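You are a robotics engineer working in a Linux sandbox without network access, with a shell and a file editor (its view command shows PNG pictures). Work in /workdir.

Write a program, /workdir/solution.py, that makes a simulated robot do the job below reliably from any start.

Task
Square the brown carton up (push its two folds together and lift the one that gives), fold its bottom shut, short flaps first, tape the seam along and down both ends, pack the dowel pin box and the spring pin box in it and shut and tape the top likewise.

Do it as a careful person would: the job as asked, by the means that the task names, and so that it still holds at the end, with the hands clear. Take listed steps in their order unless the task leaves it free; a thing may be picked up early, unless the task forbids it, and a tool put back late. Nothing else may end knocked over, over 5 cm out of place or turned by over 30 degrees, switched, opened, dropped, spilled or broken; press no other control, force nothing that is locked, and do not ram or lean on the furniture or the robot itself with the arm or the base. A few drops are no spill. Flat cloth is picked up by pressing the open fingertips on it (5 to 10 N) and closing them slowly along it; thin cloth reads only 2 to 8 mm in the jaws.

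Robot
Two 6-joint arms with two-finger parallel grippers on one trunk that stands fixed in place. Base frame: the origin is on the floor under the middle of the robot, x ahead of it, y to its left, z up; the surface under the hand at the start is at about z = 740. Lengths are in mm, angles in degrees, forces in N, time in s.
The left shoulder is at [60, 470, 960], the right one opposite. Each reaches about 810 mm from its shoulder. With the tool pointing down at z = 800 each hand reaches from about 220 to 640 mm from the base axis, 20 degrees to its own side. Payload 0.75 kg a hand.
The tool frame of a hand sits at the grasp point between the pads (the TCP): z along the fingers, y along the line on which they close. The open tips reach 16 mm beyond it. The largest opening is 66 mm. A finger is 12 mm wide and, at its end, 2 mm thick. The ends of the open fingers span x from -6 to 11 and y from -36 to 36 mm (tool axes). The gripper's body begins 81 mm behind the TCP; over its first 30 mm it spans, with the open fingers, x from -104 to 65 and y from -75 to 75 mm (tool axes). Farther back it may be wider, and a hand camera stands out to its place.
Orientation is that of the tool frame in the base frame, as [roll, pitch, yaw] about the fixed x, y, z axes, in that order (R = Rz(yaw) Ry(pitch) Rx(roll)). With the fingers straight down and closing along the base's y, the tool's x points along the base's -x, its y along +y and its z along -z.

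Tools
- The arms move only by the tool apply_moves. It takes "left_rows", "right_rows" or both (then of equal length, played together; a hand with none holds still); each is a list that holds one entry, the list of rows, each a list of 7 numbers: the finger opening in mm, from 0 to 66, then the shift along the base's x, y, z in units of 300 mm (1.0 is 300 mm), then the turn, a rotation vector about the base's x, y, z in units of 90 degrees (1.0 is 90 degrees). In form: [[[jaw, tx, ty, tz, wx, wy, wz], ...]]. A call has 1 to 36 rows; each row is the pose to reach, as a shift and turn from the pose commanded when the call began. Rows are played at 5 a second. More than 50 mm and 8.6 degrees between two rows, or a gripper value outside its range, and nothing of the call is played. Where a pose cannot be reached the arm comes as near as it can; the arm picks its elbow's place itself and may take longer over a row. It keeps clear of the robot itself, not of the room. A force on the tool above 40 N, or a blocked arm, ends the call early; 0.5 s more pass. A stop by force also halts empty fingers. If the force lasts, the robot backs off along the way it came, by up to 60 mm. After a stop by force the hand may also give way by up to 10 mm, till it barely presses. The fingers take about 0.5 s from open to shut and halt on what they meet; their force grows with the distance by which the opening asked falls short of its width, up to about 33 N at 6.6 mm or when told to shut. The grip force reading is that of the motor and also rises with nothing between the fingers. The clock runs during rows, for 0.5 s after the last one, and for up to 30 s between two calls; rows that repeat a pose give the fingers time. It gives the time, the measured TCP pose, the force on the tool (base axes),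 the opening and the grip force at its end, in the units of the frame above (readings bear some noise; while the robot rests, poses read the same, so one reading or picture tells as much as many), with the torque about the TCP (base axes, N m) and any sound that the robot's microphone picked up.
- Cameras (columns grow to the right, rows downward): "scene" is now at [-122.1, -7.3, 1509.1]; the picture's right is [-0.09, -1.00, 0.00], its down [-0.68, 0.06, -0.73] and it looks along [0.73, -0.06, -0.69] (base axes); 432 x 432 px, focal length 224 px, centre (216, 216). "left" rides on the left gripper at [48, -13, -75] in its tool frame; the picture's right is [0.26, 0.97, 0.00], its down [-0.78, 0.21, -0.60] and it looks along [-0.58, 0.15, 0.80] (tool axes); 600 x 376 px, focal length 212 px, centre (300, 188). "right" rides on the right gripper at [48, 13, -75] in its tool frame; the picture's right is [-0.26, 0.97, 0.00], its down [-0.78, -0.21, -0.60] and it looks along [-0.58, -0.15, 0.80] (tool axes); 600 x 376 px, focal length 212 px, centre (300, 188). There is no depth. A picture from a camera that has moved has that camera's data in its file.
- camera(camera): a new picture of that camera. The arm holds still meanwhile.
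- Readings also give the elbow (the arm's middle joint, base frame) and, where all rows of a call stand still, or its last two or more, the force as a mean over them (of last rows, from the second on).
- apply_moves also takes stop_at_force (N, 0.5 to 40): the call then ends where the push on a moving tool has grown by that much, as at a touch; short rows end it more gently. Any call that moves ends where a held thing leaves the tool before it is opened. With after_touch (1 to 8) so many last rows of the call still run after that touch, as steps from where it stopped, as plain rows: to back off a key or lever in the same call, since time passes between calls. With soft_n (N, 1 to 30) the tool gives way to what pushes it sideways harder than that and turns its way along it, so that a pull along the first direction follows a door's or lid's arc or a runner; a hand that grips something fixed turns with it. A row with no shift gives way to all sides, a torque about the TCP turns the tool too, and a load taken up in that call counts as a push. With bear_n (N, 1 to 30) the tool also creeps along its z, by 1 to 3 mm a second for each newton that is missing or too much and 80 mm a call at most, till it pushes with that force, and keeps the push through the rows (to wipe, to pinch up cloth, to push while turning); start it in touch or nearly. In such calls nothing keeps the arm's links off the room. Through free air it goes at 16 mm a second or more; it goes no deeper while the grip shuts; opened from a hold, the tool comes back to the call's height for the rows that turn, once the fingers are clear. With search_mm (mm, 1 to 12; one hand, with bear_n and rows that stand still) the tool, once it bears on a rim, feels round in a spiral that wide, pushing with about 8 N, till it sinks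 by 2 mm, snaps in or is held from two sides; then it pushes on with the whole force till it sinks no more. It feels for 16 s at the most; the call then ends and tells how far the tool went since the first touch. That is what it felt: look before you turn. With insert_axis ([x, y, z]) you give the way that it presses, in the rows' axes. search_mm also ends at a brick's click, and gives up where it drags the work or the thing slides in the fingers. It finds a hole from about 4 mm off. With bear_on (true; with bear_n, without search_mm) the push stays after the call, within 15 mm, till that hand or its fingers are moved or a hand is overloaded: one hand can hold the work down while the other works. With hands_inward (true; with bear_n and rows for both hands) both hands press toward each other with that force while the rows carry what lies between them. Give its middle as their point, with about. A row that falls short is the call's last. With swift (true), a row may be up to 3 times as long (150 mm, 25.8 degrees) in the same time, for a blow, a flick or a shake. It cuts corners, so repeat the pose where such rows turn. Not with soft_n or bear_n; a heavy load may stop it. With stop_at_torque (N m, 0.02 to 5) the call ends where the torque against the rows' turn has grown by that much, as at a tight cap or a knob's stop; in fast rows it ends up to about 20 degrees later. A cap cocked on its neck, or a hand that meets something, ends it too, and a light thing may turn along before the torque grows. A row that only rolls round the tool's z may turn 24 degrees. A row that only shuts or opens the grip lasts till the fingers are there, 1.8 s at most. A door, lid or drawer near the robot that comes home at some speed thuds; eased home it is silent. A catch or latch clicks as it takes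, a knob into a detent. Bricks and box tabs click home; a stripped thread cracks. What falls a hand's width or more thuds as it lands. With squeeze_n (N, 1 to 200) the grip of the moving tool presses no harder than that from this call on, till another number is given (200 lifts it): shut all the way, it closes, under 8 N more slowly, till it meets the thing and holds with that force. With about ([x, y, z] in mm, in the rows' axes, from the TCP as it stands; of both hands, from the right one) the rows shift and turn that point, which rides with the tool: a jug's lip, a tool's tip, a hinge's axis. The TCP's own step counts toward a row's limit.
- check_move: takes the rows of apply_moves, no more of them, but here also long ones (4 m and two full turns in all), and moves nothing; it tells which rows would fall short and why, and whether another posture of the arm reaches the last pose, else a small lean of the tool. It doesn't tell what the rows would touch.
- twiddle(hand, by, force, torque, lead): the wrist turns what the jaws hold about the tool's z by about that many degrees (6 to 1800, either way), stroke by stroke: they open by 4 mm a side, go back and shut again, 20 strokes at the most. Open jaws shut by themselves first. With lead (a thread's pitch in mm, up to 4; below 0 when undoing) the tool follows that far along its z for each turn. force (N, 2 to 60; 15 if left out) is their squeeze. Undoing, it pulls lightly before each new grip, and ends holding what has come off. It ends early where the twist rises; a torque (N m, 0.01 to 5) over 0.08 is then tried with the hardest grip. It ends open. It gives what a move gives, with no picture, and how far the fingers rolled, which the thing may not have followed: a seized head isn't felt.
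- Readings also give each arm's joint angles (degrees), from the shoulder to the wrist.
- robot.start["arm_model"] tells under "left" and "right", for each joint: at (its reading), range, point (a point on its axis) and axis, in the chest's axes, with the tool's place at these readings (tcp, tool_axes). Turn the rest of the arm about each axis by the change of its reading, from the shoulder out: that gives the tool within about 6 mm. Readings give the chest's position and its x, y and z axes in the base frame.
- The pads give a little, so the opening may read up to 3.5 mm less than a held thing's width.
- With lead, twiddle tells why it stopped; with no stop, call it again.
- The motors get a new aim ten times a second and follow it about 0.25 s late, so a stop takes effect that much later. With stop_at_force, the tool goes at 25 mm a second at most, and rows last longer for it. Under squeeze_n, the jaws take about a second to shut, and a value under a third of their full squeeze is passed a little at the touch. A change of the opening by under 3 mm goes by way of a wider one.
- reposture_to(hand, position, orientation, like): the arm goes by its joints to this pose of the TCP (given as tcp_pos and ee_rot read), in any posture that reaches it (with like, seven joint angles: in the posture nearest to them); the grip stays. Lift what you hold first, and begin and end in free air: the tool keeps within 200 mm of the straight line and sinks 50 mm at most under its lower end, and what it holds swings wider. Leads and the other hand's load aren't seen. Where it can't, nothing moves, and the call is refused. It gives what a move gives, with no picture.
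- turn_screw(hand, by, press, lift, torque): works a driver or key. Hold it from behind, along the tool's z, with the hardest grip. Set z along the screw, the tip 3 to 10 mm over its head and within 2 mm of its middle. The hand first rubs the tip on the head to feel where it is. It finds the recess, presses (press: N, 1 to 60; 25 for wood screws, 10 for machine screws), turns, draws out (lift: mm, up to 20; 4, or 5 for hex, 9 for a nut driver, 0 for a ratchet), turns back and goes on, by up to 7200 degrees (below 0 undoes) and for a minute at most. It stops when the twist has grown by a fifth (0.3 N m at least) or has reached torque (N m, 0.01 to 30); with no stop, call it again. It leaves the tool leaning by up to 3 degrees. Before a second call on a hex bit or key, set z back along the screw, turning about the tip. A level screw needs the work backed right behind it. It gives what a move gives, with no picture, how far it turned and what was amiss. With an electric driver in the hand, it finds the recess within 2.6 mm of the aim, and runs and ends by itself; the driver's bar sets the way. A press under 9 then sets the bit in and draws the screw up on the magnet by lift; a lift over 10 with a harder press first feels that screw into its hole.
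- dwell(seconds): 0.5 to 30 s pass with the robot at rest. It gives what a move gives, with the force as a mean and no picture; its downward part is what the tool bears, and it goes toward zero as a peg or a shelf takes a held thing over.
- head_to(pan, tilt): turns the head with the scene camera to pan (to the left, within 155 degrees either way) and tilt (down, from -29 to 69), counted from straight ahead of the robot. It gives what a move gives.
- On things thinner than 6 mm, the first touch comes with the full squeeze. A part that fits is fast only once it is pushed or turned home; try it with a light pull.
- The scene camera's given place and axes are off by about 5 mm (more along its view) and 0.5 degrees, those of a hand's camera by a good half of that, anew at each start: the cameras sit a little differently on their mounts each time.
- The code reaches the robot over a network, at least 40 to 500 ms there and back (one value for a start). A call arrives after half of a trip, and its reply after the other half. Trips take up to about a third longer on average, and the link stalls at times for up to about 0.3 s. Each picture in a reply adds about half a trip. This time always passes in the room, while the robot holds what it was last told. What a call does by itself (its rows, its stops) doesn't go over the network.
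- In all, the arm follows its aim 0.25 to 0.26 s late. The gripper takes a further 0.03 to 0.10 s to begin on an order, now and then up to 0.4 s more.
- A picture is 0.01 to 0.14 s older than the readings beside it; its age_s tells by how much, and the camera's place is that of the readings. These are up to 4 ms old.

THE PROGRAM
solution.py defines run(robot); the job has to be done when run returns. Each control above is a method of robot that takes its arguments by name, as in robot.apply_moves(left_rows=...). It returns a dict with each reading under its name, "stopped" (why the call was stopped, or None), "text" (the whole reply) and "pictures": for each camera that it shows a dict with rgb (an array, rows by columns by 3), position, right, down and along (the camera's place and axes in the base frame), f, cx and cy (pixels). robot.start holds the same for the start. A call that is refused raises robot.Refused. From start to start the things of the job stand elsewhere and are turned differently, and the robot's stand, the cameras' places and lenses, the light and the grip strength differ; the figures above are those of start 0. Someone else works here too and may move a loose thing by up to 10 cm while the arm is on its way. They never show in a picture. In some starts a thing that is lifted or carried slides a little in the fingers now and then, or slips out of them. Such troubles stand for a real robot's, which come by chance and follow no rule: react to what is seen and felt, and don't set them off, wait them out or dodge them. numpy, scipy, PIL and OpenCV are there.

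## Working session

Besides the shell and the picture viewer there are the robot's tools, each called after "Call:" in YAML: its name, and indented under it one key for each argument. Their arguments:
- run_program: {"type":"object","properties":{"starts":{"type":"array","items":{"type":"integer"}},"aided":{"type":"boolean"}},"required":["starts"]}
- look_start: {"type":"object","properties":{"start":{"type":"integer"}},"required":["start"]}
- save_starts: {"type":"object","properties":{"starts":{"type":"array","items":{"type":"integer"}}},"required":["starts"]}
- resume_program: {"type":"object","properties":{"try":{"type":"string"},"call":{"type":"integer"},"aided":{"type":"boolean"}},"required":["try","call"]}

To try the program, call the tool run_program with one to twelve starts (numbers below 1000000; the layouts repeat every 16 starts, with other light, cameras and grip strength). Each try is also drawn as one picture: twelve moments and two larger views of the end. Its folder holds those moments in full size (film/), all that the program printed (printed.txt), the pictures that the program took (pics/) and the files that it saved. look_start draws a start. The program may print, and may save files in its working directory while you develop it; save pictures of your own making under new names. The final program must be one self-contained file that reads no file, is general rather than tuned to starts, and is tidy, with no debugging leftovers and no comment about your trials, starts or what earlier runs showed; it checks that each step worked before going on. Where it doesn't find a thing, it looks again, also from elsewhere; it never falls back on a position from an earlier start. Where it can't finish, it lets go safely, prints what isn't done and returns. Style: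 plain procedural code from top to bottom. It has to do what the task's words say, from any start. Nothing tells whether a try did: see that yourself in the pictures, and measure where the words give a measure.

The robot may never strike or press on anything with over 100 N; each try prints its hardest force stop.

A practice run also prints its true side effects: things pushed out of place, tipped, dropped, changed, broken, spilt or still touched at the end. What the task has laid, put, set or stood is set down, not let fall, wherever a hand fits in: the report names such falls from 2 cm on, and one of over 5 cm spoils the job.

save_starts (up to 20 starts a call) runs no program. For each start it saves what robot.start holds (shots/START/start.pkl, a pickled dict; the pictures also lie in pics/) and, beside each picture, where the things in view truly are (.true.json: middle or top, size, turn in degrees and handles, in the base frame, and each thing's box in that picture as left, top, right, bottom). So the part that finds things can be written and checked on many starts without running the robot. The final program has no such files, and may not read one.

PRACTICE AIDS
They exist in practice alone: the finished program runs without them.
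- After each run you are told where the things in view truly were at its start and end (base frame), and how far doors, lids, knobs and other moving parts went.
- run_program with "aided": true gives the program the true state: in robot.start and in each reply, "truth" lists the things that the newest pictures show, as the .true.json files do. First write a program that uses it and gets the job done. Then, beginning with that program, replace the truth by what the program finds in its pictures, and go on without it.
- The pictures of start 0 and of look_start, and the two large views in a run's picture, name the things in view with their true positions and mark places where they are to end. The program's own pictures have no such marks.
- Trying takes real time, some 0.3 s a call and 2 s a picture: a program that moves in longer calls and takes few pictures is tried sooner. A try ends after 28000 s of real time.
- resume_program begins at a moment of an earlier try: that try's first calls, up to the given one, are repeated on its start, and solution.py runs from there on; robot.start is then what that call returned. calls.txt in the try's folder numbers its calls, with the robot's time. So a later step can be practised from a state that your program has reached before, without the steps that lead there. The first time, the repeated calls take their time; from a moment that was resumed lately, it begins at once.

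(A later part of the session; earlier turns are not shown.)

```bash
cd /workdir; cat exp/core.py
```

```text
import re
from contextlib import suppress
from itertools import product

import numpy as np
import cv2
from scipy.ndimage import map_coordinates
from scipy.optimize import least_squares
from scipy.spatial.transform import Rotation

X, Y, Z = np.eye(3)
HANDS = ("left", "right")
SIDE = {"left": 1, "right": -1}
SHOULDER = {h: np.array([60.0, 470 * SIDE[h], 960]) for h in HANDS}
LIMITS = np.array([[-172, 172], [-102, 68], [18, 175], [-172, 172], [-103, 124], [-172, 172]], float)
TOOL = np.array([[0, 0, 1], [0, 1, 0], [-1, 0, 0]], float)
SAG = np.array([0, 2.85, 1.05, 4.5, 1.3, 0])
FRICTION = np.array([0.15, 0.25, 0.36, 0.2, 0.27, 0.26])
FRICTION_LOAD = np.array([0, 1.6, 0.47, 0.6, 0, 0])
GIVE = np.array([0.26, 0.19, 0.2, 0.65, 0.54, 4])
LOAD_BEND = np.array([0, 0, 0, 17.5, 16, 0])
NO_LOAD = 0, np.zeros(3)

state = {"picture shift": np.zeros(2), "heard": ""}
arms = {h: {"load": NO_LOAD, "zero": np.zeros(6)} for h in HANDS}


class Trouble(Exception):
    """A step could not be done."""


def vec(*v):
    return np.array(v, float)


def unit(v):
    return np.asarray(v, float) / np.linalg.norm(v)


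def turn(axis, degrees):
    return Rotation.from_rotvec(unit(axis) * np.radians(degrees)).as_matrix()


def rotvec(R):
    return Rotation.from_matrix(R).as_rotvec()


def matrix(w):
    return Rotation.from_rotvec(w).as_matrix()


def angle(R):
    return np.degrees(np.linalg.norm(rotvec(R)))


def sin(d):
    return np.sin(np.radians(d))


def cos(d):
    return np.cos(np.radians(d))


def heading(d):
    return vec(cos(d), sin(d), 0)


def bearing(v):
    return np.degrees(np.arctan2(v[1], v[0]))


def wrap(d, period=360):
    return (d + period / 2) % period - period / 2


def frame(z, y):
    z = unit(z)
    y = unit(y - z * (y @ z))
    return np.column_stack([np.cross(y, z), y, z])


def rx(d):
    return np.array([[1, 0, 0], [0, cos(d), -sin(d)], [0, sin(d), cos(d)]])


def ry(d):
    return np.array([[cos(d), 0, sin(d)], [0, 1, 0], [-sin(d), 0, cos(d)]])


def rz(d):
    return np.array([[cos(d), -sin(d), 0], [sin(d), cos(d), 0], [0, 0, 1]])


# ---------------------------------------------------------------- arms

def links(hand, q, as_read=False):
    """TCP, tool axes, and each joint's axis and a point on it: where they truly are, or where the robot reads them."""
    s = SIDE[hand]
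    q = q if as_read else q + arms[hand]["zero"]
    shoulder = SHOULDER[hand]
    upper = rz(-s * q[0]) @ ry(q[1])
    elbow = shoulder + upper @ [60, 0, 300]
    fore = upper @ ry(q[2] - 90)
    wrist = elbow + 300 * fore[:, 0]
    rolled = fore @ rx(-s * q[3])
    end = rolled @ ry(q[4]) @ rx(-s * q[5])
    axes = np.array([-s * Z, upper[:, 1], upper[:, 1], -s * fore[:, 0], rolled[:, 1], -s * end[:, 0]])
    return wrist + 200 * end[:, 0], end @ TOOL, axes, np.array([shoulder, shoulder, elbow, wrist, wrist, wrist])


def solve(hand, p, R, near=None, flip=False, as_read=False):
    """Joint angles for a pose, in the posture nearest to near; None if it is too far away."""
    s = SIDE[hand]
    w = p - 200 * R[:, 2] - SHOULDER[hand]
    d, a = np.linalg.norm(w), np.hypot(60, 300)
    c1, c2 = (a * a + d * d - 9e4) / (2 * a * d), (a * a + 9e4 - d * d) / (600 * a)
    if max(abs(c1), abs(c2)) > 1:
        return None
    offset = np.degrees(np.arctan2(60, 300))
    q1 = np.degrees(np.arctan2(np.hypot(w[0], w[1]), w[2]) - np.arccos(c1)) - offset
    q2 = 180 - np.degrees(np.arccos(c2)) + offset
    M = (rz(bearing(w)) @ ry(q1 + q2 - 90)).T @ R @ TOOL.T
    q = vec(-s * bearing(w), q1, q2, -s * np.degrees(np.arctan2(M[1, 0], -M[2, 0])),
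            np.degrees(np.arccos(np.clip(M[0, 0], -1, 1))), -s * np.degrees(np.arctan2(M[0, 1], M[0, 2])))
    both = wrap(np.array([q, q * [1, 1, 1, 1, -1, 1] + [0, 0, 0, 180, 0, 180]]) - (0 if as_read else arms[hand]["zero"]))
    if near is None:
        return both[int(flip)]
    return min((near + wrap(c - near) for c in both), key=lambda c: np.abs(c - near).sum())


def slack(q):
    return -99 if q is None else np.minimum(q - LIMITS[:, 0], LIMITS[:, 1] - q).min()


def room(hand, poses, flip=False):
    """The least distance (degrees) from a joint's end, a straight wrist or a stretched elbow along a chain of poses."""
    q, least = None, 99
    for pose in poses:
        q = solve(hand, pose[0], pose[1], q, flip)
        least = min(least, slack(q))
        if q is None:
            break
        least = min(least, (-q[4] if flip else q[4]) - 5, (q[2] - 24) / 4)
    return least


def call(name, **args):
    reply = getattr(state["robot"], name)(**args)
    if "left_tcp_pos" in reply:
        state["reading"] = reply
    state["heard"] += str(reply.get("heard", ""))
    return reply


def reading(hand, name):
    return np.array(state["reading"][hand + "_" + name], float)


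def pose_of(hand):
    return reading(hand, "tcp_pos"), Rotation.from_euler("xyz", reading(hand, "ee_rot"), degrees=True).as_matrix()


def levers(hand, q, point, force=-Z):
    """The torque (N m) that a force at a point of the tool has about each joint."""
    p, R, axes, points = links(hand, q)
    return np.einsum("ij,ij->i", np.cross(p + R @ point - points, force), axes) / 1000


def joints(hand):
    """The measured joint angles, with the bend that the hand's load adds beyond the motors."""
    q = solve(hand, *pose_of(hand), reading(hand, "joint angles")[[0, 1, 3, 4, 5, 6]], as_read=True)
    mass, point = arms[hand]["load"]
    return q + mass * LOAD_BEND * levers(hand, q, point)


def felt(hand):
    return links(hand, joints(hand))[:2]


def goal_of(hand):
    return links(hand, arms[hand]["q"])[:2]


def lag(hand):
    return goal_of(hand)[0] - felt(hand)[0]


def adopt(hand):
    """Take the measured pose as both goal and command, as the robot does after a stop."""
    arms[hand].update(q=joints(hand), sent=pose_of(hand), way=np.zeros(6), bias=np.zeros(6), trim=np.zeros(3),
                      push=np.zeros(3))


def command(hand):
    """The pose to ask for so that the soft joints come to rest at the goal."""
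    arm = arms[hand]
    mass, point = arm["load"]
    own, load = levers(hand, arm["q"], -100 * Z), mass * levers(hand, arm["q"], point)
    droop = SAG * own + (9.81 * GIVE + LOAD_BEND) * load - GIVE * levers(hand, arm["q"], 16 * Z, arm["push"])
    q = arm["q"] + arm["bias"] - droop + (FRICTION + FRICTION_LOAD * np.abs(own + 0.5 * load)) * arm["way"]
    p, R = links(hand, np.clip(q, LIMITS[:, 0] - 2, LIMITS[:, 1] + 1), as_read=True)[:2]
    return p + arm["trim"], R


def between(a, b, t):
    return a[0] + (b[0] - a[0]) * t, matrix(rotvec(b[1] @ a[1].T) * t) @ a[1]


def steps(a, b, step, turn_step):
    return max(1, int(np.ceil(max(np.linalg.norm(b[0] - a[0]) / step, angle(b[1] @ a[1].T) / turn_step) - 1e-6)))


def play(plan, hold=0, pushes=None, may_stop=False, loose=False, **options):
    """Play equally long lists of joint goals; False if the robot stopped early and that was allowed.

    With loose, the rows go on when something slides out from between the fingers."""
    rows = {h: [arms[h]["sent"]] for h in plan}
    count = len(next(iter(plan.values())))
    for k in range(count):
        aims = {}
        for h in plan:
            arm = arms[h]
            if pushes and h in pushes:
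                arm["push"] = arm["push"] + (pushes[h] - arm["push"]) / (count - k)
            arm["way"] = np.clip(arm["way"] + (plan[h][k] - arm["q"]) / 0.15, -1, 1)
            arm["q"] = plan[h][k]
            aims[h] = command(h)
        n = max(steps(rows[h][-1], aims[h], 49, 8.4) for h in plan)
        for h in plan:
            last = rows[h][-1]
            rows[h] += [between(last, aims[h], (i + 1) / n) for i in range(n)]
    rows = {h: r[1:] + r[-1:] * hold for h, r in rows.items()}
    first = 0
    while first < len(next(iter(rows.values()))):
        args = {}
        for h, r in rows.items():
            p0, R0 = arms[h]["sent"]
            part = r[first:first + 36]
            args[h + "_rows"] = [[[float(arms[h]["jaw"]), *((p - p0) / 300).round(6).tolist(),
                                   *(rotvec(R @ R0.T) / (np.pi / 2)).round(6).tolist()] for p, R in part]]
            arms[h]["sent"] = part[-1]
        reply = call("apply_moves", **args, **options)
        slipped = re.search(r"row (\d+).*left the tool", reply["stopped"] or "")
        if slipped and loose:
            for h in plan:
                arms[h]["sent"] = pose_of(h)
            first += int(slipped.group(1))
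        elif reply["stopped"] or "out of reach" in reply["text"]:
            for h in plan:
                adopt(h)
            if may_stop:
                return False
            raise Trouble(reply["stopped"] or "a pose was out of reach")
        else:
            first += 36
    return True


def move(left=None, right=None, step=30, turn_step=6, hold=0, **options):
    """Straight moves through poses (position, axes); None keeps what the hand has."""
    routes = {h: r if isinstance(r, list) else [r] for h, r in zip(HANDS, (left, right)) if r is not None}
    plan = {h: [arms[h]["q"]] for h in routes}
    now = {h: goal_of(h) for h in routes}
    for k in range(max(map(len, routes.values()))):
        then = {}
        for h, r in routes.items():
            pose = (*r[min(k, len(r) - 1)], None, None)
            then[h] = tuple(now[h][i] if pose[i] is None else pose[i] for i in range(2))
        n = max(steps(now[h], then[h], step, turn_step) for h in routes)
        for h in routes:
            for i in range(n):
                q = solve(h, *between(now[h], then[h], (i + 1) / n), plan[h][-1])
                if slack(q) < 0:
                    raise Trouble(f"the {h} hand cannot reach {then[h][0].round()}")
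                plan[h].append(q)
        now = then
    return play({h: p[1:] for h, p in plan.items()}, hold, **options)


def shift(left=None, right=None, **options):
    return move(*[None if d is None else (goal_of(h)[0] + d,) for h, d in zip(HANDS, (left, right))], **options)


def posture(hand, pose, flip=False):
    q = solve(hand, *pose, flip=flip)
    if slack(q) < 0:
        raise Trouble(f"the {hand} hand cannot reach {pose[0].round()}")
    return q


def sweep(ends):
    """Go to joint angles through free air: the TCP along a line where it can, the wrist by its joints."""
    lines = {h: (goal_of(h)[0], links(h, q)[0]) for h, q in ends.items()}
    n = 1 + int(max(max(np.abs(q - arms[h]["q"]).max() / 7, np.linalg.norm(lines[h][1] - lines[h][0]) / 35)
                    for h, q in ends.items()))
    plan = {h: [] for h in ends}
    for h, (p0, p1) in lines.items():
        for t in np.arange(1, n + 1) / n:
            mixed = arms[h]["q"] + (ends[h] - arms[h]["q"]) * t
            for _ in range(3):
                tcp, _, axes, points = links(h, mixed)
                J = np.radians(np.cross(axes[:3], tcp - points[:3]).T)
                mixed[:3] += np.linalg.solve(J.T @ J + 0.3 * np.eye(3), J.T @ (p0 + (p1 - p0) * t - tcp))
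                mixed = np.clip(mixed, LIMITS[:, 0], LIMITS[:, 1])
            plan[h].append(mixed)
    return play(plan)


def swing(left=None, right=None, flip=False):
    return sweep({h: posture(h, pose, flip) for h, pose in zip(HANDS, (left, right)) if pose is not None})


def repose(hand, q, splits=3):
    """Let the robot go to joint angles by its own way, in parts if it must; this also sets its command anew."""
    arm = arms[hand]
    before = dict(arm)
    arm.update(way=np.clip((q - arm["q"]) / 0.15, -1, 1), q=q, bias=np.zeros(6), trim=np.zeros(3), push=np.zeros(3))
    p, R = arm["sent"] = command(hand)
    try:
        call("reposture_to", hand=hand, position=p.tolist(), like=np.insert(q, 2, 0).tolist(),
             orientation=Rotation.from_matrix(R).as_euler("xyz", degrees=True).tolist())
    except state["robot"].Refused as refusal:
        arm.update(before)
        if not splits:
            raise Trouble(f"the {hand} arm cannot change its posture") from refusal
        midway = (q + arm["q"]) / 2
        midway[4] = np.copysign(max(abs(midway[4]), 25), q[4])
        repose(hand, midway, splits - 1)
        repose(hand, q, splits - 1)


def settle(*hands, tolerance=2, tries=2):
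    """Take out what is left between goal and reading, in free air."""
    for _ in range(tries):
        off = [h for h in hands if np.linalg.norm(lag(h)) > tolerance]
        if not off:
            return
        for h in off:
            arm = arms[h]
            error = arm["q"] - joints(h)
            matters = np.abs(error) > [0.12, 0.12, 0.15, 0.3, 0.3, 0.5]
            arm["bias"] = arm["bias"] + 0.7 * error * matters
            arm["way"] = np.where(matters, np.sign(error), arm["way"])
        play({h: [arms[h]["q"]] for h in off})


def jaws(left=None, right=None, wait=3, **options):
    hands = [h for h, j in zip(HANDS, (left, right)) if j is not None]
    for h, j in zip(HANDS, (left, right)):
        if j is not None:
            arms[h]["jaw"] = j
    return play({h: [arms[h]["q"]] for h in hands}, wait, **options)


def press(left=None, right=None, rows=5, hold=0):
    """Let the hands push with these forces (N) where they stand, raising them row by row."""
    ends = {h: f for h, f in zip(HANDS, (left, right)) if f is not None}
    return play({h: [arms[h]["q"]] * rows for h in ends}, hold, ends)
```

```bash
cd /workdir; sed -n 1,430p exp/job.py
```

```text
# ---------------------------------------------------------------- hands

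PARK = vec(20, 0, 88)
TABLE = 740
HALF_LONG, HALF_WIDE, HALF_HIGH, FLAP = 101.75, 71.75, 50.5, 71
SHORT_HINGE, TOP = 46.5, 52.3
HEIGHTS = {-1: TABLE + HALF_HIGH + FLAP, 0: TABLE + 73.5, 1: TABLE + 55}
FLAT_TOP, BOX_TOP = TABLE + 10, TABLE + 34


def stance(x, y, course, up):
    """The carton's pose on the table: open top down (-1), lying with an open end toward the robot (0) or top up (1)."""
    a = heading(course)
    c = up * Z if up else np.cross(Z, a)
    return vec(x, y, HEIGHTS[up]), np.column_stack([a, np.cross(c, a), c])


def flat_pose(x, y, course):
    return vec(x, y, FLAT_TOP), rz(course - 90)


def course_of(pose):
    return bearing(pose[1][:, 0])


def apart(a, b, period=360):
    """How far two poses on the table are from each other: in mm and in degrees."""
    return vec(np.linalg.norm((a[0] - b[0])[:2]), abs(wrap(course_of(a) - course_of(b), period)))


def fingertips(point, along, closing):
    R = frame(along, closing)
    return point - 16 * R[:, 2], R


def tip_of(hand):
    p, R = felt(hand)
    return p + 16 * R[:, 2]


def raised(pose, height):
    return pose[0] + height * Z, pose[1]


def reachable(hand, pose, flip=False, need=8, most=60):
    """The pose, leaning about the fingertips toward the shoulder as far as the arm's reach asks."""
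    across, tip = np.cross(Z, SHOULDER[hand] - pose[0]), pose[0] + 16 * pose[1][:, 2]
    options = [turn(across, lean) @ pose[1] for lean in range(0, most + 1, 2)]
    return max(((tip - 16 * R[:, 2], R) for R in options), key=lambda o: min(slack(solve(hand, *o, flip=flip)), need))


def hover(hand, pose, flip=False, height=1010):
    return reachable(hand, raised(pose, max(height - pose[0][2], 0)), flip)


def parked(q):
    return np.r_[PARK, q[3:]]


def park(*hands):
    """Lift the hands and take them out of the way and out of the picture."""
    hands = hands or HANDS
    move(**{h: hover(h, goal_of(h), arms[h]["q"][4] < 0) for h in hands})
    sweep({h: parked(arms[h]["q"]) for h in hands})


def come_over(poses, flip=False, height=1010):
    """From where they are parked, bring the hands over these poses."""
    ends = {h: posture(h, hover(h, pose, flip, height), flip) for h, pose in poses.items()}
    for h, q in ends.items():
        repose(h, parked(q))
    sweep(ends)


def approach(poses, flip=False, height=1010):
    """Come over the carton, and see that it is still where it was."""
    come_over(poses, flip, height)
    check_unmoved()


def holds(hand, width, tolerance):
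    return abs(reading(hand, "opening") - width) < tolerance


def touch_down(*hands):
    """Go on lowering the hands till they meet something; the heights at which their tips then read."""
    free = list(hands)
    for _ in range(8):
        before = {h: tip_of(h)[2] for h in free}
        shift(**{h: -3.5 * Z for h in free})
        free = [h for h in free if before[h] - tip_of(h)[2] > 1.4 or lag(h)[2] > -3]
        if not free:
            return {h: tip_of(h)[2] for h in hands}
    raise Trouble("the fingers found nothing to touch")


# ---------------------------------------------------------------- matching the arms and the scene camera

SHOWINGS = (20, 20, -45), (70, 40, 45), (45, 10, -45), (62, -30, 45)
ZERO_MEAN, ZERO_SPREAD = vec(0, 0.5, -0.3, 0, 0.5, 0), vec(1.3, 0.7, 0.7, 3.2, 1.8, 4)


def showing_pose(hand, eye, flat, lean_in, back, roll):
    """Open fingertips on the line from the scene camera to the flat carton, the hand's bulky side turned away."""
    sight = flat[0] + vec(15, 75 * SIDE[hand], 0) - eye
    along = turn(Y, back) @ turn(X, -SIDE[hand] * lean_in) @ -Z
    closing = turn(along, SIDE[hand] * roll) @ np.cross(sight, along)
    return reachable(hand, fingertips(eye + sight * (890 - eye[2]) / sight[2], along, closing))


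def calibrate(flat):
    """Show each hand to the scene camera in several postures, and work out the joints' zeros and the picture's shift."""
    empty, sightings = look(), []
    jaws(66, 66, wait=0)
    for hand in HANDS:
        poses = [showing_pose(hand, empty["eye"], flat, *how) for how in SHOWINGS]
        come_over({hand: poses[0]})
        for pose in poses:
            swing(**{hand: pose})
            call("dwell", seconds=0.5)
            tips, match = find_fingertips(look(), empty, felt(hand))
            if match<0.8: print('   cal',hand,round(match,2),(tips-project(empty,placed(felt(hand),FINGERTIPS))).ravel()) #d
            if match > 0.7:
                sightings.append((hand, joints(hand), tips))
        park(hand)
    if min(sum(h == hand for h, *_ in sightings) for hand in HANDS) < 2:
        raise Trouble("the fingers were not seen well enough")
    fit_zeros(empty, sightings)


def fit_zeros(view, sightings):
    """Arms like these are set up so that an upright tool is read about right; each joint by itself may be far off."""
    upright = {h: posture(h, (vec(350, 150 * SIDE[h], 900), frame(-Z, Y))) for h in HANDS}

    def errors(unknowns):
        zeros, picture_shift = dict(zip(HANDS, unknowns[:12].reshape(2, 6))), unknowns[12:]
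        parts = [picture_shift / 1.8]
        for h in HANDS:
            parts += [(zeros[h] - ZERO_MEAN) / ZERO_SPREAD, (links(h, upright[h] + zeros[h])[0] - links(h, upright[h])[0] + 4 * Z) / 4.5]
        for h, q, tips in sightings:
            off = (project(view, placed(links(h, q + zeros[h]), FINGERTIPS)) + picture_shift - tips).ravel() / 0.5
            parts.append(off / (1 + off ** 2 / 6) ** 0.25)
        return np.concatenate(parts)

    fit = least_squares(errors, np.zeros(14))
    for h, zero in zip(HANDS, fit.x[:12].reshape(2, 6)):
        arms[h]["zero"] = arms[h]["zero"] + zero
    state["picture shift"] = state["picture shift"] + fit.x[12:]
    print('   zeros',fit.x[:6],fit.x[6:12],fit.x[12:],round(fit.cost,1)) #d


# ---------------------------------------------------------------- squaring up

def slide_flat(start, end):
    """Press the fingertips of both hands on the flat carton, turn it square and slide it to a place."""
    def tips(pose, height=0):
        return {h: reachable(h, fingertips(pose[0] + pose[1] @ vec(-25, 115 * SIDE[h], height), -Z, Y), need=10) for h in HANDS}

    square = vec(end[0][0], start[0][1] + 0.25 * (end[0][1] - start[0][1]), FLAT_TOP), end[1]
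    path = [between(a, b, t) for a, b in ((start, square), (square, end)) for t in (0.25, 0.5, 0.75, 1)]
    jaws(0, 0, wait=0)
    come_over(tips(start))
    move(**tips(start, 25))
    settle(*HANDS)
    check_unmoved()
    move(**tips(start), step=6)
    press(-8 * Z, -8 * Z)
    move(**{h: [tips(pose)[h] for pose in path] for h in HANDS}, step=10, turn_step=3)
    st('slid') #d
    press(0 * Z, 0 * Z, rows=2)
    move(**tips(end, 40), step=10)
    park()


def square_up(tube, wall, poke_at):
    """Push the two folds together, lift the right one, and fold the tube past square so that it stays square."""
    v = tube[1][:, 0]
    fold = vec(*tube[0][:2], 0) + (100 + 70 * cos(wall)) * v
    level, beside = {h: TABLE for h in HANDS}, {h: 0 for h in HANDS}
    begin = wall - 5 if wall > 12 else poke_at

    def poke(hand, across, height, lean):
        along = -Z * cos(lean) - SIDE[hand] * v * sin(lean)
        return fingertips(fold + (across + beside[hand]) * v + (level[hand] + height) * Z, along, np.cross(np.cross(v, Z), along))

    def left(opened, gap=0):
        t = np.clip((opened - 35) / 40, 0, 1)
        return poke("left", gap + 1 + 3 * t, 14 * t, 37 + 15 * t)

    def right(opened, gap=0):
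        lean = np.interp(opened, [25, 55], [37, 27])
        return poke("right", -201 - gap - 140 * cos(opened), np.interp(opened, [75, 105], [140, 145]) * sin(opened), lean)

    def thrust(opened):
        diagonal = unit(v * (200 + 140 * cos(opened)) - Z * 140 * sin(opened))
        return np.interp(opened, [15, 40, 100], [14, 7, 5]) * diagonal - 5 * Z * (opened > 105)

    def feel_folds():
        for gap in (6, 2, -2, -6, -10):
            move(left(begin, gap), right(begin, gap), step=4)
            give = (lag("right") - lag("left")) @ v
            if give > 8:
                beside.update({h: SIDE[h] * (gap + (give - 10) / 2) for h in HANDS})
                return
        raise Trouble("the fingers did not meet the folds")

    def open_to(*angles):
        for opened in angles:
            force = thrust(opened)
            if opened > begin:
                move(left(opened), right(opened), step=6, turn_step=3, pushes={"left": -(force @ v) * v, "right": force})

    jaws(0, 0, wait=0)
    wide = {"left": left(0, 22), "right": right(0, 22)}
    come_over(wide)
    move(**{h: raised(p, 30) for h, p in wide.items()}, step=20)
    check_unmoved()
    move(**{h: raised(p, 5) for h, p in wide.items()}, step=20)
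    level.update(touch_down(*HANDS))
    move(left(begin, 20), right(begin, 20))
    settle(*HANDS, tolerance=1.2)
    if begin < 9:
        feel_folds()
    move(left(begin), right(begin), step=4)
    press(-(thrust(begin) @ v) * v, (thrust(begin) @ v) * v)
    st(f'push {I(level.values())} {I(beside.values())}') #d
    span = np.linalg.norm(tip_of("left") - tip_of("right"))
    open_to(9, 16, 25, 35)
    print('   span',round(span),round(np.linalg.norm(tip_of("left") - tip_of("right")))) #d
    if begin < 9 and np.linalg.norm(tip_of("left") - tip_of("right")) > span - 8:
        move(left(0, 16), right(35, 50), step=8, pushes={h: 0 * Z for h in HANDS})
        raise Trouble("the fold did not lift")
    open_to(47, 60, 75, 90, 105)
    press(right=thrust(106), rows=2)
    move([raised(left(105, 16), 40), raised(left(105, 65), 70)], step=12, pushes={"left": 0 * Z})
    for opened in (115, 123, 129, 133, 137, 141):
        moved = move(right=right(opened), step=6, pushes={"right": thrust(opened)}, may_stop=True)
        if not moved or (opened > 125 and lag("right") @ v > 3):
            break
    st(f'arc {opened} h {tip_of("right")[2]-level["right"]:.0f}',['right']) #d
    call("dwell", seconds=4)
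    for opened in (125, 110, 95):
        move(right=right(opened), step=8, pushes={"right": thrust(opened) * (opened - 95) / 40})
    move(right=raised(right(90, 25), 25), step=10)
    park()


# ---------------------------------------------------------------- turning the carton

def clamp(hand, pose, line, tilt, spot, reach):
    """Open fingertips so far from the carton's middle, closing along a line and at a spot given in the carton's axes."""
    p, R = pose
    out, closing = SIDE[hand] * R[:, 0], R @ line
    up = np.cross(out, closing)
    up *= np.sign(up[2])
    along = -out * cos(tilt) - up * sin(tilt)
    side = np.sign(np.cross(along, closing)[2])
    return fingertips(p + R @ spot + out * reach, along, side * closing)


def carry(poses, lift, line, tilt, spot, squeeze, flip=False, jaw=66, half=103.5):
    """Take the carton through poses between both hands, which bear on the walls that are half away along the poses' x."""
    start, end = poses[0], poses[-1]
    path = [start, start, start, raised(start, lift)]
    for a, b in zip(poses, poses[1:]):
        parts = steps(a, b, 40, 9)
        path += [raised(between(a, b, t), lift * (1 + 0.7 * sin(180 * t))) for t in np.arange(1, parts + 1) / parts]
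    path += [raised(end, min(lift, 10)), raised(end, 1)]

    def both(pose, depth):
        return {h: clamp(h, pose, line, tilt, spot, half - depth) for h in HANDS}

    def wide_of(pose):
        """Both hands off the walls, as far as the robot's base plate leaves room."""
        fits = (gap for gap in (50, 40, 32) if all(placed(p, FINGER_SHAPE)[:, 0].min() > 205 for p in both(pose, -gap).values()))
        return both(pose, -next(fits, 25))

    jaws(jaw, jaw, wait=0)
    approach(wide_of(start), flip)
    move(**{h: [wide_of(start)[h], both(start, -25)[h]] for h in HANDS})
    settle(*HANDS)
    for h in HANDS:
        arms[h]["trim"] = SIDE[h] * 0.6 * squeeze * start[1][:, 0]
    for k, pose in enumerate(path):
        move(**both(pose, squeeze), step=12 if 0 < k < len(path) - 1 else 6, turn_step=4)
        dbg_carry(k,pose,len(path)) #d
        a = pose[1][:, 0]
        if (tip_of("left") - tip_of("right")) @ a < 2 * half - 17 - squeeze / 2 and k > 1:
            raise Trouble("the carton is not firm between the hands")
        lags = {h: lag(h) for h in HANDS}
        preload = np.mean([-SIDE[h] * (lags[h] + arms[h]["trim"]) @ a for h in HANDS])
        gap = (lags["left"] - lags["right"]) @ a / 2
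        for h in HANDS:
            arms[h]["trim"] = arms[h]["trim"] + 0.6 * (lags[h] + SIDE[h] * (preload - squeeze - gap) * a)
            arms[h]["trim"][2] = max(arms[h]["trim"][2], -5)
    move(**both(end, 0), step=4)
    for h in HANDS:
        arms[h]["trim"] = np.zeros(3)
    move(**both(end, -25), step=5)
    move(**wide_of(end), step=10)
    park()


def slew(start, end, firmness):
    """Turn and shift the standing carton: the empty one clear of the table, the upright one pushed the way the hands bear."""
    lift, squeeze, half, poses = 6, 4, 103.5, [start, end]
    if start[1][2, 2] > 0:
        way = end[0] - start[0]
        via = (end[0], start[1]) if abs(way @ start[1][:, 0]) > abs(way @ end[1][:, 0]) else (start[0], end[1])
        lift, squeeze, poses = 1, 10, [start, via, end]
        if course_of(start) < 65 and apart(start, end)[1] < 15 and abs(way @ start[1][:, 1]) > max(abs(way @ start[1][:, 0]), 10):
            half, squeeze, poses = 73.5, 7, [(p, R @ rz(90)) for p, R in (start, end)]
    carry(poses, lift, Y, 62, start[1].T @ (25 * Z), squeeze * firmness, half=half)


def lay_down(start, end):
    """A quarter turn of the taped carton that brings its open top toward the robot."""
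    top = unit(end[1].T @ Z + start[1].T @ Z)
    carry([start, end], 30, np.cross(X, top), 38, 10 * Z + end[1].T @ (5 * Z), 9, flip=True, jaw=24)


def stand_up(start, end):
    """Pinch the upper flap of the lying carton's near end and raise that end, the far edge sliding on the table."""
    courses = course_of(start), course_of(end)
    far = end[0][2] - TABLE
    edges = [vec(*pose[0][:2], TABLE) + d * heading(course - 90) for pose, course, d in zip((start, end), courses, (far, -73.5))]

    def pinch(tipped, tilt, sign, depth=28):
        t = np.clip((tipped - 15) / 65, 0, 1)
        a = heading(courses[0] + t * (courses[1] - courses[0]))
        ahead = np.cross(a, Z)
        edge = edges[0] + t * (edges[1] - edges[0]) + (3 - 5 * t + 8 * sin(180 * t)) * Z
        hinge = edge + turn(a, tipped) @ (145 * Z - (far + HALF_HIGH) * ahead)
        R = turn(a, tilt)
        return fingertips(hinge - (FLAP - depth) * R @ ahead, R @ (ahead * cos(20) + a * sin(20)), sign * R @ Z)

    def route(sign):
        p, R = pinch(0, 25, sign)
        astride = p + vec(0, 0, -22), R
        return [(astride[0] - 60 * np.cross(start[1][:, 0], Z), R), astride,
                *[pinch(tipped, max(25, 8 + 0.94 * tipped), sign) for tipped in range(10, 91, 10)]]

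    flip, way = max(((flip, route(sign)) for sign in (1, -1) for flip in (False, True)), key=lambda o: room("right", o[1], o[0]))
    jaws(right=66, wait=0)
    approach({"right": way[0]}, flip)
    move(right=way[0], step=20)
    settle("right")
    move(right=way[1:3], step=8)
    jaws(right=0, wait=4)
    if not holds("right", 3, 2):
        raise Trouble("the fingers did not get the flap")
    for pose in way[3:]:
        move(right=pose, step=12, turn_step=4)
    st('end',['right']); cs() #d
    jaws(right=40)
    shift(right=-50 * way[-1][1][:, 2], step=12)
    park("right")


# ---------------------------------------------------------------- flaps

def short_flap_pose(hand, pose, radius, fold, lean, opening=66):
    """The inner one of the open fingers on a short flap that is folded inward by so many degrees."""
    a = pose[1][:, 0]
    out = SIDE[hand] * a
    tip = pose[0] + out * (HALF_LONG - radius * sin(fold)) + Z * (SHORT_HINGE + radius * cos(fold)) + 8 * np.cross(a, Z)
    p, R = fingertips(tip, -Z * cos(lean) - out * sin(lean), a)
    return p + SIDE[hand] * R[:, 1] * opening / 2, R


def long_flap_pose(hand, pose, radius, fold, lean, aslant=0.7):
    """Shut fingertips on a long flap that is folded inward by so many degrees."""
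    a = pose[1][:, 0]
    out = SIDE[hand] * np.cross(Z, a)
    along = -Z - out * np.tan(np.radians(lean)) - aslant * SIDE[hand] * a
    tip = pose[0] + out * (HALF_WIDE - radius * sin(fold)) + Z * (HALF_HIGH + radius * cos(fold))
    return reachable(hand, fingertips(tip, along, np.cross(along, -out)), need=14, most=30)


def flap_routes(place, pose, way, right_way=None):
    return {h: [place(h, pose, *w) for w in ways] for h, ways in zip(HANDS, (way, right_way or way))}


def begin_at(routes, jaw, height):
    """Bring both hands down to the first poses of their routes."""
    first = {h: route[0] for h, route in routes.items()}
    jaws(jaw, jaw, wait=0)
    approach(first, height=height)
    move(**first, step=15)
    settle(*HANDS)


def fold_short_flaps(pose):
    """Push each short flap in while the other hand backs the carton; pinch both so that they spring back to about level."""
    def go(hands, *way, **options):
        move(**{h: [short_flap_pose(h, pose, *w) for w in way] for h in hands}, **options)

    inward = (50, -22, 34), (45, -6, 32), (42, 15, 30), (40, 45, 25), (38, 70, 20), (37, 90, 15), (38, 112, 12)
    astride = 46, 128, 8
    begin_at(flap_routes(short_flap_pose, pose, [(40, -70, 42)], [(62, -45, 34)]), 66, pose[0][2] + 160)
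    go(["left"], (10, -30, 42), step=6)
    go(["right"], *inward, step=5)
    go(["right"], (40, 70, 15), (50, 20, 25), (40, -50, 38), (28, -115, 42), step=12)
    go(["right"], (13, -155, 42), step=6)
    go(["left"], (26, -65, 42), (56, -45, 34), step=10)
    go(["left"], *inward, astride, step=5)
    go(["right"], (28, -115, 42), (45, -40, 35), (60, 20, 20), step=12)
    go(["right"], (45, 50, 15), (38, 90, 12), (38, 112, 10), astride, step=5)
    for opening in (50, 36, 24, 16, 11):
        jaws(opening, opening, wait=1, loose=True)
    call("dwell", seconds=3)
    st('pinch'); cs() #d
    jaws(24, 24, wait=2, loose=True)
    jaws(66, 66, wait=2, loose=True)
    go(HANDS, (38, 112, 10), (30, 90, 10), (90, 10, 20), step=12)
    park()


def fold_long_flaps(pose, spread):
    """Fold the near flap in while the right hand backs the carton, then the far one while the left holds it down."""
    def go(hand, *way, force=0, step=5):
        fold = way[-1][1]
        push = force * (SIDE[hand] * np.cross(pose[1][:, 0], Z) * cos(fold) - Z * sin(fold))
        move(**{hand: [long_flap_pose(hand, pose, *w) for w in way]}, step=step, pushes={hand: push})

    near = [(88, -85, 40), (66, -82, 40), (60, -62, 38), (54, -42, 33), (48, -24, 28)] if spread else [(54, -32, 28)]
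    lean = 38 if spread else 22
    beside = pose[0] - 135 * spread * pose[1][:, 0], pose[1]
    begin_at({"left": [long_flap_pose("left", pose, *near[0])], "right": [long_flap_pose("right", beside, 36, -70, lean)]},
```

```bash
cd /workdir; sed -n 431,847p exp/job.py
```

```text
             0, pose[0][2] + 160)
    go("right", (36, -70, lean), step=15)
    go("right", (10, -30, lean))
    far = [(26, -62, lean), (56, -42, 25), (50, -24, 25)] if spread else [(22, -50, lean), (48, -20, lean)]
    for hand, way in (("left", near), ("right", far)):
        go(hand, *way, (46, -6, 22), step=6)
        go(hand, (43, 15, 20), (42, 35, 20), force=5)
        go(hand, (41, 52, 20), (40, 70, 20), force=9)
        go(hand, (40, 92, 20), force=16 if hand == "left" else 12)
    call("dwell", seconds=2)
    move(**flap_routes(long_flap_pose, pose, [(44, 55, 20), (110, 10, 15)]), step=12, pushes={h: 0 * Z for h in HANDS})
    park()


def spread_short_flaps(pose):
    routes = flap_routes(short_flap_pose, pose, [(58, 32, 8), (52, 5, 8), (52, -20, 5), (52, -45, 5)])
    begin_at(routes, 66, 1000)
    move(**routes, step=6)
    call("dwell", seconds=2)
    move(**flap_routes(short_flap_pose, pose, [(52, -20, 5), (55, 5, 8), (110, 5, 12)]), step=10)
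    park()


def spread_long_flaps(pose):
    """Bend the long flaps outward, the near one far, so that a hand fits into the carton."""
    outward = [(np.interp(fold, [-30, 5, 25], [50, 56, 62]), fold, 5, np.interp(fold, [-60, 5], [0.35, 0.7]))
               for fold in (25, 5, -10, -20, -32, -45, -58, -70, -85, -100, -112)]
    inward = [*outward[8:0:-2], (90, 5, 5, 0.7)]
    routes, returns = (flap_routes(long_flap_pose, pose, way, [(r, max(fold, -45), 5) for r, fold, *_ in way])
                       for way in (outward, inward))
    begin_at(routes, 0, 1000)
    move(**routes, step=6)
    st('spread'); cs() #d
    call("dwell", seconds=3)
    move(**returns, step=8)
    park()


# ---------------------------------------------------------------- tape

GUN_LOAD = 0.5, vec(55, -5, 55)
GUN_HOLD = vec(130, 19, 135), frame(vec(sin(46), 0, -cos(46)), -Y).T


def gun_pose(carton, along, height, pitch, aside=0, hold=GUN_HOLD):
    """The left hand's pose that has the roller at a place of the seam's frame, the handle leading and raised by pitch.

    A low handle also points a little to the left, so that a push on the roller keeps the gun against its stop in the hand."""
    t = carton[1][:, 0]
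    left = np.cross(Z, t)
    gun = np.column_stack([-cos(pitch) * t - sin(pitch) * Z, cos(pitch) * Z - sin(pitch) * t, left])
    R = rz(np.interp(pitch, [10, 50], [6, 0])) @ gun @ hold[1].T
    return carton[0] + along * t + aside * left + (TOP + height) * Z - R @ hold[0], R


def bar_pose(carton, aside, height, along=22, lean=58):
    """The right hand's shut fingers laid across the seam."""
    t = carton[1][:, 0]
    left = np.cross(Z, t)
    d = left * sin(lean) - Z * cos(lean)
    pose = fingertips(carton[0] + along * t + aside * left + (TOP + height) * Z, d, np.cross(t, d))
    return reachable("right", pose, need=14, most=16)


def taping_place(up):
    """Where both hands reach the whole seam best."""
    return stance(315, 8, 43, up) if up < 0 else stance(327, 11, 46, up)


def handle_pose(gun, tilt=0):
    return gun[0] + gun[1] @ vec(50, 0, -7), gun[1] @ frame(vec(sin(tilt), 0, -cos(tilt)), -Y)


def within_roll(gun, route):
    """The gun's pose, turned about the grip as little as the wrist's range asks for a route."""
    for yaw in range(0, 25, 2):
        turned = gun[0] + gun[1] @ (50 * X - 50 * heading(yaw)), gun[1] @ rz(yaw)
        if room("left", route(turned)) > 2:
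            break
    return turned


def take_gun(gun):
    """Lift the gun with a light grip, so that it swings against its stop in the hand, then grip it hard."""
    def grip_on(pose):
        return handle_pose(within_roll(pose, lambda g: [raised(handle_pose(g, 20), z) for z in (0, 130)]), 20)

    grip = grip_on(gun)
    jaws(60, wait=0)
    come_over({"left": grip})
    move([raised(grip, 80), raised(grip, 45)])
    settle("left")
    grip = grip_on(closer_look("left", find_gun, gun, 360))
    move([raised(grip, 35), grip], step=10)
    settle("left", tolerance=3, tries=1)
    jaws(0, wait=5)
    st('gun',['left']) #d
    if not holds("left", 22, 4):
        raise Trouble("the fingers did not get the tape gun's handle")
    arms["left"]["load"] = GUN_LOAD
    move(raised(grip, 130), step=10, hold=5, squeeze_n=18)
    move(reachable("left", raised(grip, 330), need=30), step=15, hold=3, squeeze_n=200)
    print('   lifted',reading('left','opening'),reading('left','grip_force'),hang_true()) #d
    repose("left", arms["left"]["q"])


def put_gun(gun):
    def route(g):
        return [reachable("left", raised(handle_pose(g, 25), 280), need=2), raised(handle_pose(g, 25), 90), raised(handle_pose(g, 20), 4)]

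    gun = within_roll((gun[0] + vec(-6, 10, 0), gun[1]), route)
    high, near, down = route(gun)
    swing(high)
    move(near, step=15)
    settle("left")
    move(down, step=6, may_stop=True)
    arms["left"]["load"] = NO_LOAD
    jaws(0, wait=1, loose=True)
    jaws(50)
    move(raised(handle_pose(gun, 10), 120))
    park("left")


def relay_gun(gun, rest, blocks):
    """Lift a fallen gun by the end of its handle so that it hangs, and lay it down on its side plate.

    Where the hand has no room at that end, drag the gun into the open by the middle of its handle."""
    def route(at, side, tilt, last_tilt):
        closing = side * unit(np.cross(Z, gun[1][:, 0]))
        grip = np.maximum(placed(gun, at * X), (0, -999, TABLE + 18)), frame(turn(closing, side * tilt) @ -Z, closing)
        if at > 0:
            dragged = vec(*placed(rest, at * X)[:2], grip[0][2] + 6), rz(course_of(rest) - course_of(gun)) @ grip[1]
            return [raised(grip, 110), grip, raised(grip, 6)], [raised(grip, 6), (between(grip, dragged, 0.5)[0] + 3 * Z, grip[1]), dragged]
        across = closing @ gun[1]
        on_edge = abs(across[2]) > abs(across[1])
        R = rest[1] @ frame(ry(last_tilt) @ -Z, np.sign(-across[2] if on_edge else across[1]) * Y)
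        laying = [(placed(rest, vec(np.interp(lean, [55, 85], [nose, 250]), 0, -29) + ry(-lean) @ vec(30 * sin(lean), 0, 282)), R)
                  for lean in range(0, 91, 10)]
        if on_edge:
            laying[-1] = raised(laying[-1], 15)[0], turn(rest[1][:, 0], -48) @ R
        high = raised(laying[0], 45)
        return [raised(grip, 70), grip, (vec(*gun[0][:2], TABLE + 330), grip[1])], [(high[0], turn(rest[1][:, 1], 35) @ R), high, *laying]

    def worth(lifting, laying):
        free = min(clearance(pose, HAND_SHAPE, blocks) for pose in lifting[:2])
        return min(room("left", lifting), room("left", laying), 8) + min(free, 15) + 10 * (len(laying) > 3)

    nose = 470 - rest[0][0]
    ways = product((-34, 45), (1, -1), (0, 20, -20, 35, -35), (-15, -25, 0))
    lifting, laying = max((route(*way) for way in ways), key=lambda r: worth(*r))
    print('   relay',len(laying),round(worth(lifting,laying)),I(solve('left',*lifting[1])),I(solve('left',*laying[1]))) #d
    jaws(60, wait=0)
    come_over({"left": lifting[0]})
    move(lifting[0])
    settle("left")
    move(lifting[1], step=8)
    jaws(0, wait=5)
    if not holds("left", 28, 11):
        raise Trouble("the fingers did not get the fallen tape gun")
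    try:
        move(lifting[2], step=10, hold=4)
        st('hang'+gtruth(),['left']) #d
        swing(laying[0])
    finally:
        if holds("left", 28, 11):
            move(laying, step=10, turn_step=4, may_stop=True)
    st('laid'+gtruth(),['left']) #d
    jaws(54, wait=4, loose=True)
    shift(-70 * laying[-1][1][:, 2], step=10)
    park("left")


def hold_flaps(carton):
    """Press one long flap down with the left hand, and lay the right hand's fingers across both in its stead."""
    def flap(radius, fold):
        return long_flap_pose("left", carton, radius, fold, 35)

    jaws(0, 0, wait=0)
    approach({"left": flap(70, 10), "right": bar_pose(carton, -30, 100)}, height=carton[0][2] + 130)
    move(flap(46, 20), step=10)
    settle(*HANDS)
    move([flap(42, 45), flap(41, 65)], step=5, pushes={"left": -6 * Z})
    move(flap(40, 92), step=5, pushes={"left": -15 * Z})
    move(right=bar_pose(carton, 14, 55), step=15)
    settle("right")
    move(right=bar_pose(carton, 16, 0), step=6, pushes={"right": -5 * Z})
    press(-5 * Z, -16 * Z)
    move([flap(44, 55), flap(90, 10)], step=12, pushes={"left": 0 * Z})
    st('bar',['right']); cs() #d
    park("left")


def tape_seam(carton):
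    """Lay one strip up the near end, along the seam and down the far end, and cut it."""
    t = carton[1][:, 0]
    axes = np.array([t, np.cross(Z, t), Z])
    trim, seen_holds, now = np.zeros(3), [GUN_HOLD, GUN_HOLD], [60]

    def hold(pitch):
        return between(*seen_holds, np.interp(pitch, [10, 78], [0, 1]))

    def roll(*way, step=6, turn_step=2):
        now[0] = way[-1][2]
        poses = [gun_pose(carton, s + trim[0], z + trim[2], pitch, trim[1] + sum(aside), hold(pitch)) for s, z, pitch, *aside in way]
        move(poses, step=step, turn_step=turn_step)
        gs(carton,str(way[-1])+'b'+I(behind()),hold(now[0])) #d

    def behind():
        """How far the roller stays behind its goal, along the seam, aside and upward."""
        (p, R), (p_felt, R_felt) = goal_of("left"), felt("left")
        return axes @ (p - p_felt + (R - R_felt) @ hold(now[0])[0])

    def lean_on(axis, wanted, *place, tries=3):
        """Move the goal till the roller bears on the carton with the wanted give."""
        for _ in range(tries):
            roll(place, step=5)
            error = wanted - behind()[axis]
            if abs(error) < (3, 0, 1.5)[axis]:
                return
            trim[axis] += np.clip(error, -10, 10)

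    roll((0, 110, 60, 200), (40, 80, 30, 100), (90, 45, 10, 25), step=25, turn_step=5)
    seen_holds[:] = [see_held_gun(GUN_HOLD)] * 2
    roll((20, 85, 45, 60), (-115, 60, 78, 25), step=25, turn_step=5)
    seen_holds[1] = see_held_gun(seen_holds[0])
    roll((-148, 35, 78), (-148, 0, 84), (-140, -62, 94, -4), step=15, turn_step=4)
    state["heard"] = ""
    roll((-112, -60, 94, -4), step=4)
    lean_on(0, 21, -86, -52, 94, -4)
    for height in range(-2, 48, 8):
        on_corner = behind()[0] < 10
        roll((-86, height, 94, -4), step=4)
        if on_corner or behind()[0] < 5:
            break
    trim[2] = height - 8
    state["near end ripped"] = state["heard"].count("rip") > 1
    roll((-82, 8, 86, -2), (-76, -8, 78))
    lean_on(2, -19, -70, -8, 78)
    if behind()[0] > 20:
        raise Trouble("the roller caught on the carton's edge")
    trim[0], state["heard"] = 0, ""
    roll((-35, -8, 78), step=5)
    press(right=0 * Z, rows=2)
    move(right=[bar_pose(carton, *w) for w in ((15, 22, 30), (-50, 35, 30), (-50, 30, -75), (-38, 10, -76))], step=20)
    move(right=bar_pose(carton, -38, -4, -76), step=6)
    press(right=-16 * Z)
    st('hold',['right']); cs() #d
    for along, pitch in ((-15, 68), (5, 54), (25, 38), (45, 22), (62, 8)):
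        lean_on(2, np.interp(pitch, [10, 50], [-17.5, -19]), along, -8, pitch, -3, tries=1)
    for along in range(76, 180, 8):
        roll((along, -8, 4, -4), step=4)
        if behind()[2] > -7:
            break
    upright = carton[1][2, 2] > 0
    for trim[0] in along - 121 + vec(0, 6, 12):
        roll((121, -12, 3, -6))
        if behind()[2] > -5:
            break
    state.update({"strip torn": "snap" in state["heard"], "heard": ""})
    trim[1] = -9 if upright else 1
    lean_on(0, -15, 102, -12, 3, tries=2)
    if "rip" not in state["heard"]:
        trim[1] += -10 if upright else 10
        roll((102, -12, 3), step=4)
    roll((102, -42, 3), step=4)
    roll((110, -42, 20), (114, -44, 40), (114, -44, 78), step=5, turn_step=3)
    roll((140, -40, 75), (160, 20, 65), (100, 110, 60, 200), step=20, turn_step=5)
    press(right=0 * Z, rows=2)
    move(right=[bar_pose(carton, -38, 15, -76), bar_pose(carton, -70, 70, -76)], step=15)
    park("right")


# ---------------------------------------------------------------- packing

HAND_SHAPE = np.array([[x, y, -72] for x in (-20, 20) for y in range(-78, 79, 26)]
                      + [[x, y, z] for x, z in ((65, -70), (65, -95), (-70, -95), (-120, -95), (-120, -140)) for y in (-28, 28)]
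                      + [[x, y, z] for x in (-38, 38) for y in (-38, 38) for z in (-125, -165, -205)], float)
FINGER_SHAPE = np.array([[x, y, z] for x, y, z in product((-8, 8), (-38, 38), (16, -5))], float)
BOX_LOAD, BOX_GRIP, BOX_WIDTHS = (0.2, 10 * Z), 22, (40, 10)
BOX_OUTLINE = np.array([[x, y, -15] for x in (-55, -27, 0, 27, 55) for y in (-22.5, 0, 22.5)], float)


def clearance(pose, shape, blocks):
    """The least distance of a shape's points from blocks, each given by its pose and two corners."""
    points = pose[0] + shape @ pose[1].T
    least = 99
    for (p, R), low, high in blocks:
        local = (points - p) @ R
        beyond = np.maximum(np.array(low) - local, local - high)
        least = min(least, (np.linalg.norm(np.maximum(beyond, 0), axis=1) + np.minimum(beyond.max(1), 0)).min())
    return least


def gun_blocks(gun):
    return [(gun, (-55, -15, -30), (80, 15, 15)), (gun, (75, -30, -30), (190, 88, 30)), (gun, (190, -45, -30), (252, 30, 30))]


def box_block(box):
    return box, (-55, -22.5, -34), (55, 22.5, 0)


def open_carton_blocks(carton):
    return [(carton, (-104, -74, -60), (104, 74, 60)), (carton, (-100, -94, 85), (100, 135, 122)),
            (carton, (-124, -70, 85), (124, 70, 118)), (carton, (-112, -84, 60), (112, 110, 85))]


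def rake_pose(hand, box):
    """Fingertips on a box's top, leaning as far as the reach asks; on a very far box, off its middle."""
    back = (SHOULDER[hand] - box[0]) * [1, 1, 0]
    beyond = max(np.linalg.norm(back) - 700, 0)
    spot = placed(box, np.clip(2 * beyond * unit(back) @ box[1], (-36, -8, 0), (36, 8, 0)))
    return raised(reachable(hand, fingertips(spot + 25 * Z, -Z, np.cross(back, Z)), need=6 - min(beyond / 5, 2), most=50), -25)


def box_grip(hand, top, back, lean=0):
    """Fingers astride a box, the hand's bulky side toward back."""
    return reachable(hand, fingertips(top + 4 * back - BOX_GRIP * Z, turn(back, lean) @ -Z, np.cross(Z, back)), need=5, most=12)


def plan_fetch(box, blocks):
    """Which hand takes a box, with which side, and from where it can; the worth of that plan comes first."""
    best = (-np.inf,)
    spots = [box[0]] + [vec(x, y, BOX_TOP) for x in range(455, 560, 15) for y in range(-270, 271, 20)]
    rakes = {h: rake_pose(h, box) for h in HANDS}
    for hand, spot in product(HANDS, spots):
        way = np.linalg.norm(spot - box[0])
        far = [np.linalg.norm((p - SHOULDER[hand])[:2]) for p in (box[0], spot)]
        if far[1] > (565 if way else 580) or way > 250 or -way < best[0] or slack(solve(hand, *rakes[hand])) < 0:
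            continue
        for back in (box[1][:, 0], -box[1][:, 0]):
            grip = box_grip(hand, spot, back)
            if slack(solve(hand, *grip)) < 4:
                continue
            free = [clearance(grip, HAND_SHAPE, blocks), clearance(grip, FINGER_SHAPE, blocks) + 8]
            if way:
                for t in np.linspace(0.2, 1, 5):
                    free += [clearance((box[0] + t * (spot - box[0]), box[1]), BOX_OUTLINE, blocks) + 8,
                             clearance((rakes[hand][0] + t * (spot - box[0]), rakes[hand][1]), HAND_SHAPE, blocks) + 8]
                free = np.array(free) - 12
            worth = 3 * min(*free, 20) + 12 * min(*free, 8) - 96 - way - 60 * (way > 0) - max(far[0] - 715, 0)
            if worth > best[0]:
                best = worth, hand, spot, back, min(free)
    return best


def rake(hand, box, end, find):
    """Press the fingertips on a box's top, behind its middle so that it does not tip, and draw it to a place."""
    jaws(**{hand: 66}, wait=0)
    come_over({hand: rake_pose(hand, box)})
    move(**{hand: raised(rake_pose(hand, box), 55)}, step=20)
    settle(hand)
    box = closer_look(hand, find, box, 180)
    way, across = (end - box[0]) * [1, 1, 0], box[1][:, 1]
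    first = rake_pose(hand, (vec(*box[0][:2], BOX_TOP) - 7 * (unit(way) @ across) * across, box[1]))
    R = first[1] @ ry(max(np.degrees(np.arccos(-first[1][2, 2])) - 30, 0))
    last = fingertips(placed(first, 16 * Z) + 1.1 * way, R[:, 2], R[:, 1])
    jaws(**{hand: 18}, wait=0)
    move(**{hand: [raised(first, 30), raised(first, 5)]}, step=15)
    move(**{hand: raised(first, -2)}, step=6)
    press(**{hand: -9 * Z})
    move(**{hand: raised(last, -2)}, step=10)
    press(**{hand: 0 * Z}, rows=2)
    shift(**{hand: 40 * Z + lag(hand) * [-1, -1, 0]}, step=10)
    park(hand)


def take_box(hand, box, back, find):
    """Grip a box across and lift it; the pose in which it was gripped."""
    grip = box_grip(hand, box[0], back)
    jaws(**{hand: 66}, wait=0)
    come_over({hand: grip}, height=1000)
    move(**{hand: [reachable(hand, raised(grip, 120)), raised(grip, 75), raised(grip, 42)]})
    settle(hand)
    box = closer_look(hand, find, box, 180)
    grip = box_grip(hand, box[0], box[1][:, 0] * np.sign(box[1][:, 0] @ back))
    move(**{hand: [raised(grip, 36), grip]}, step=8)
    settle(hand, tolerance=3, tries=1)
    jaws(**{hand: 0}, wait=4)
    st('shut',[hand]) #d
    if not holds(hand, *BOX_WIDTHS):
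        raise Trouble("the fingers did not get the box")
    arms[hand]["load"] = BOX_LOAD
    return grip


def release_box(hand, above):
    arms[hand]["load"] = NO_LOAD
    jaws(**{hand: 50}, wait=3)
    move(**{hand: above}, step=12)
    park(hand)


def put_box_back(hand, grip):
    move(**{hand: hover(hand, goal_of(hand), height=1000)}, step=15)
    swing(**{hand: hover(hand, grip, height=1000)})
    move(**{hand: [raised(grip, 60), grip]}, step=10, may_stop=True)
    release_box(hand, raised(grip, 60))


def stow_box(hand, grip, carton, slot, final):
    """Set the held box down across the carton's floor, so far (final) into its left (1) or right (-1) half."""
    a = carton[1][:, 0]
    top = vec(*carton[0][:2], placed(grip, 16 * Z)[2] + BOX_GRIP + 12)

    def over(offset, height):
        return raised(box_grip(hand, top + slot * offset * a, np.cross(Z, a), -8 * slot), height)

    move(**{hand: [raised(grip, 60), hover(hand, grip, height=1000)]}, step=15)
    swing(**{hand: hover(hand, over(30, 0), height=1000)})
    move(**{hand: reachable(hand, over(30, 130), need=5)}, step=15)
    settle(hand)
    for offset, height in ((31, 70), (34, 35), (34, 12), (final, 5), (final, -2)):
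        move(**{hand: over(offset, height)}, step=8)
        if height<20: st(str(height),[hand]) #d
        if height - lag(hand)[2] > max(height + 14, 24):
            raise Trouble("the box did not go down into the carton")
    release_box(hand, reachable(hand, over(final, 130), need=5))
```

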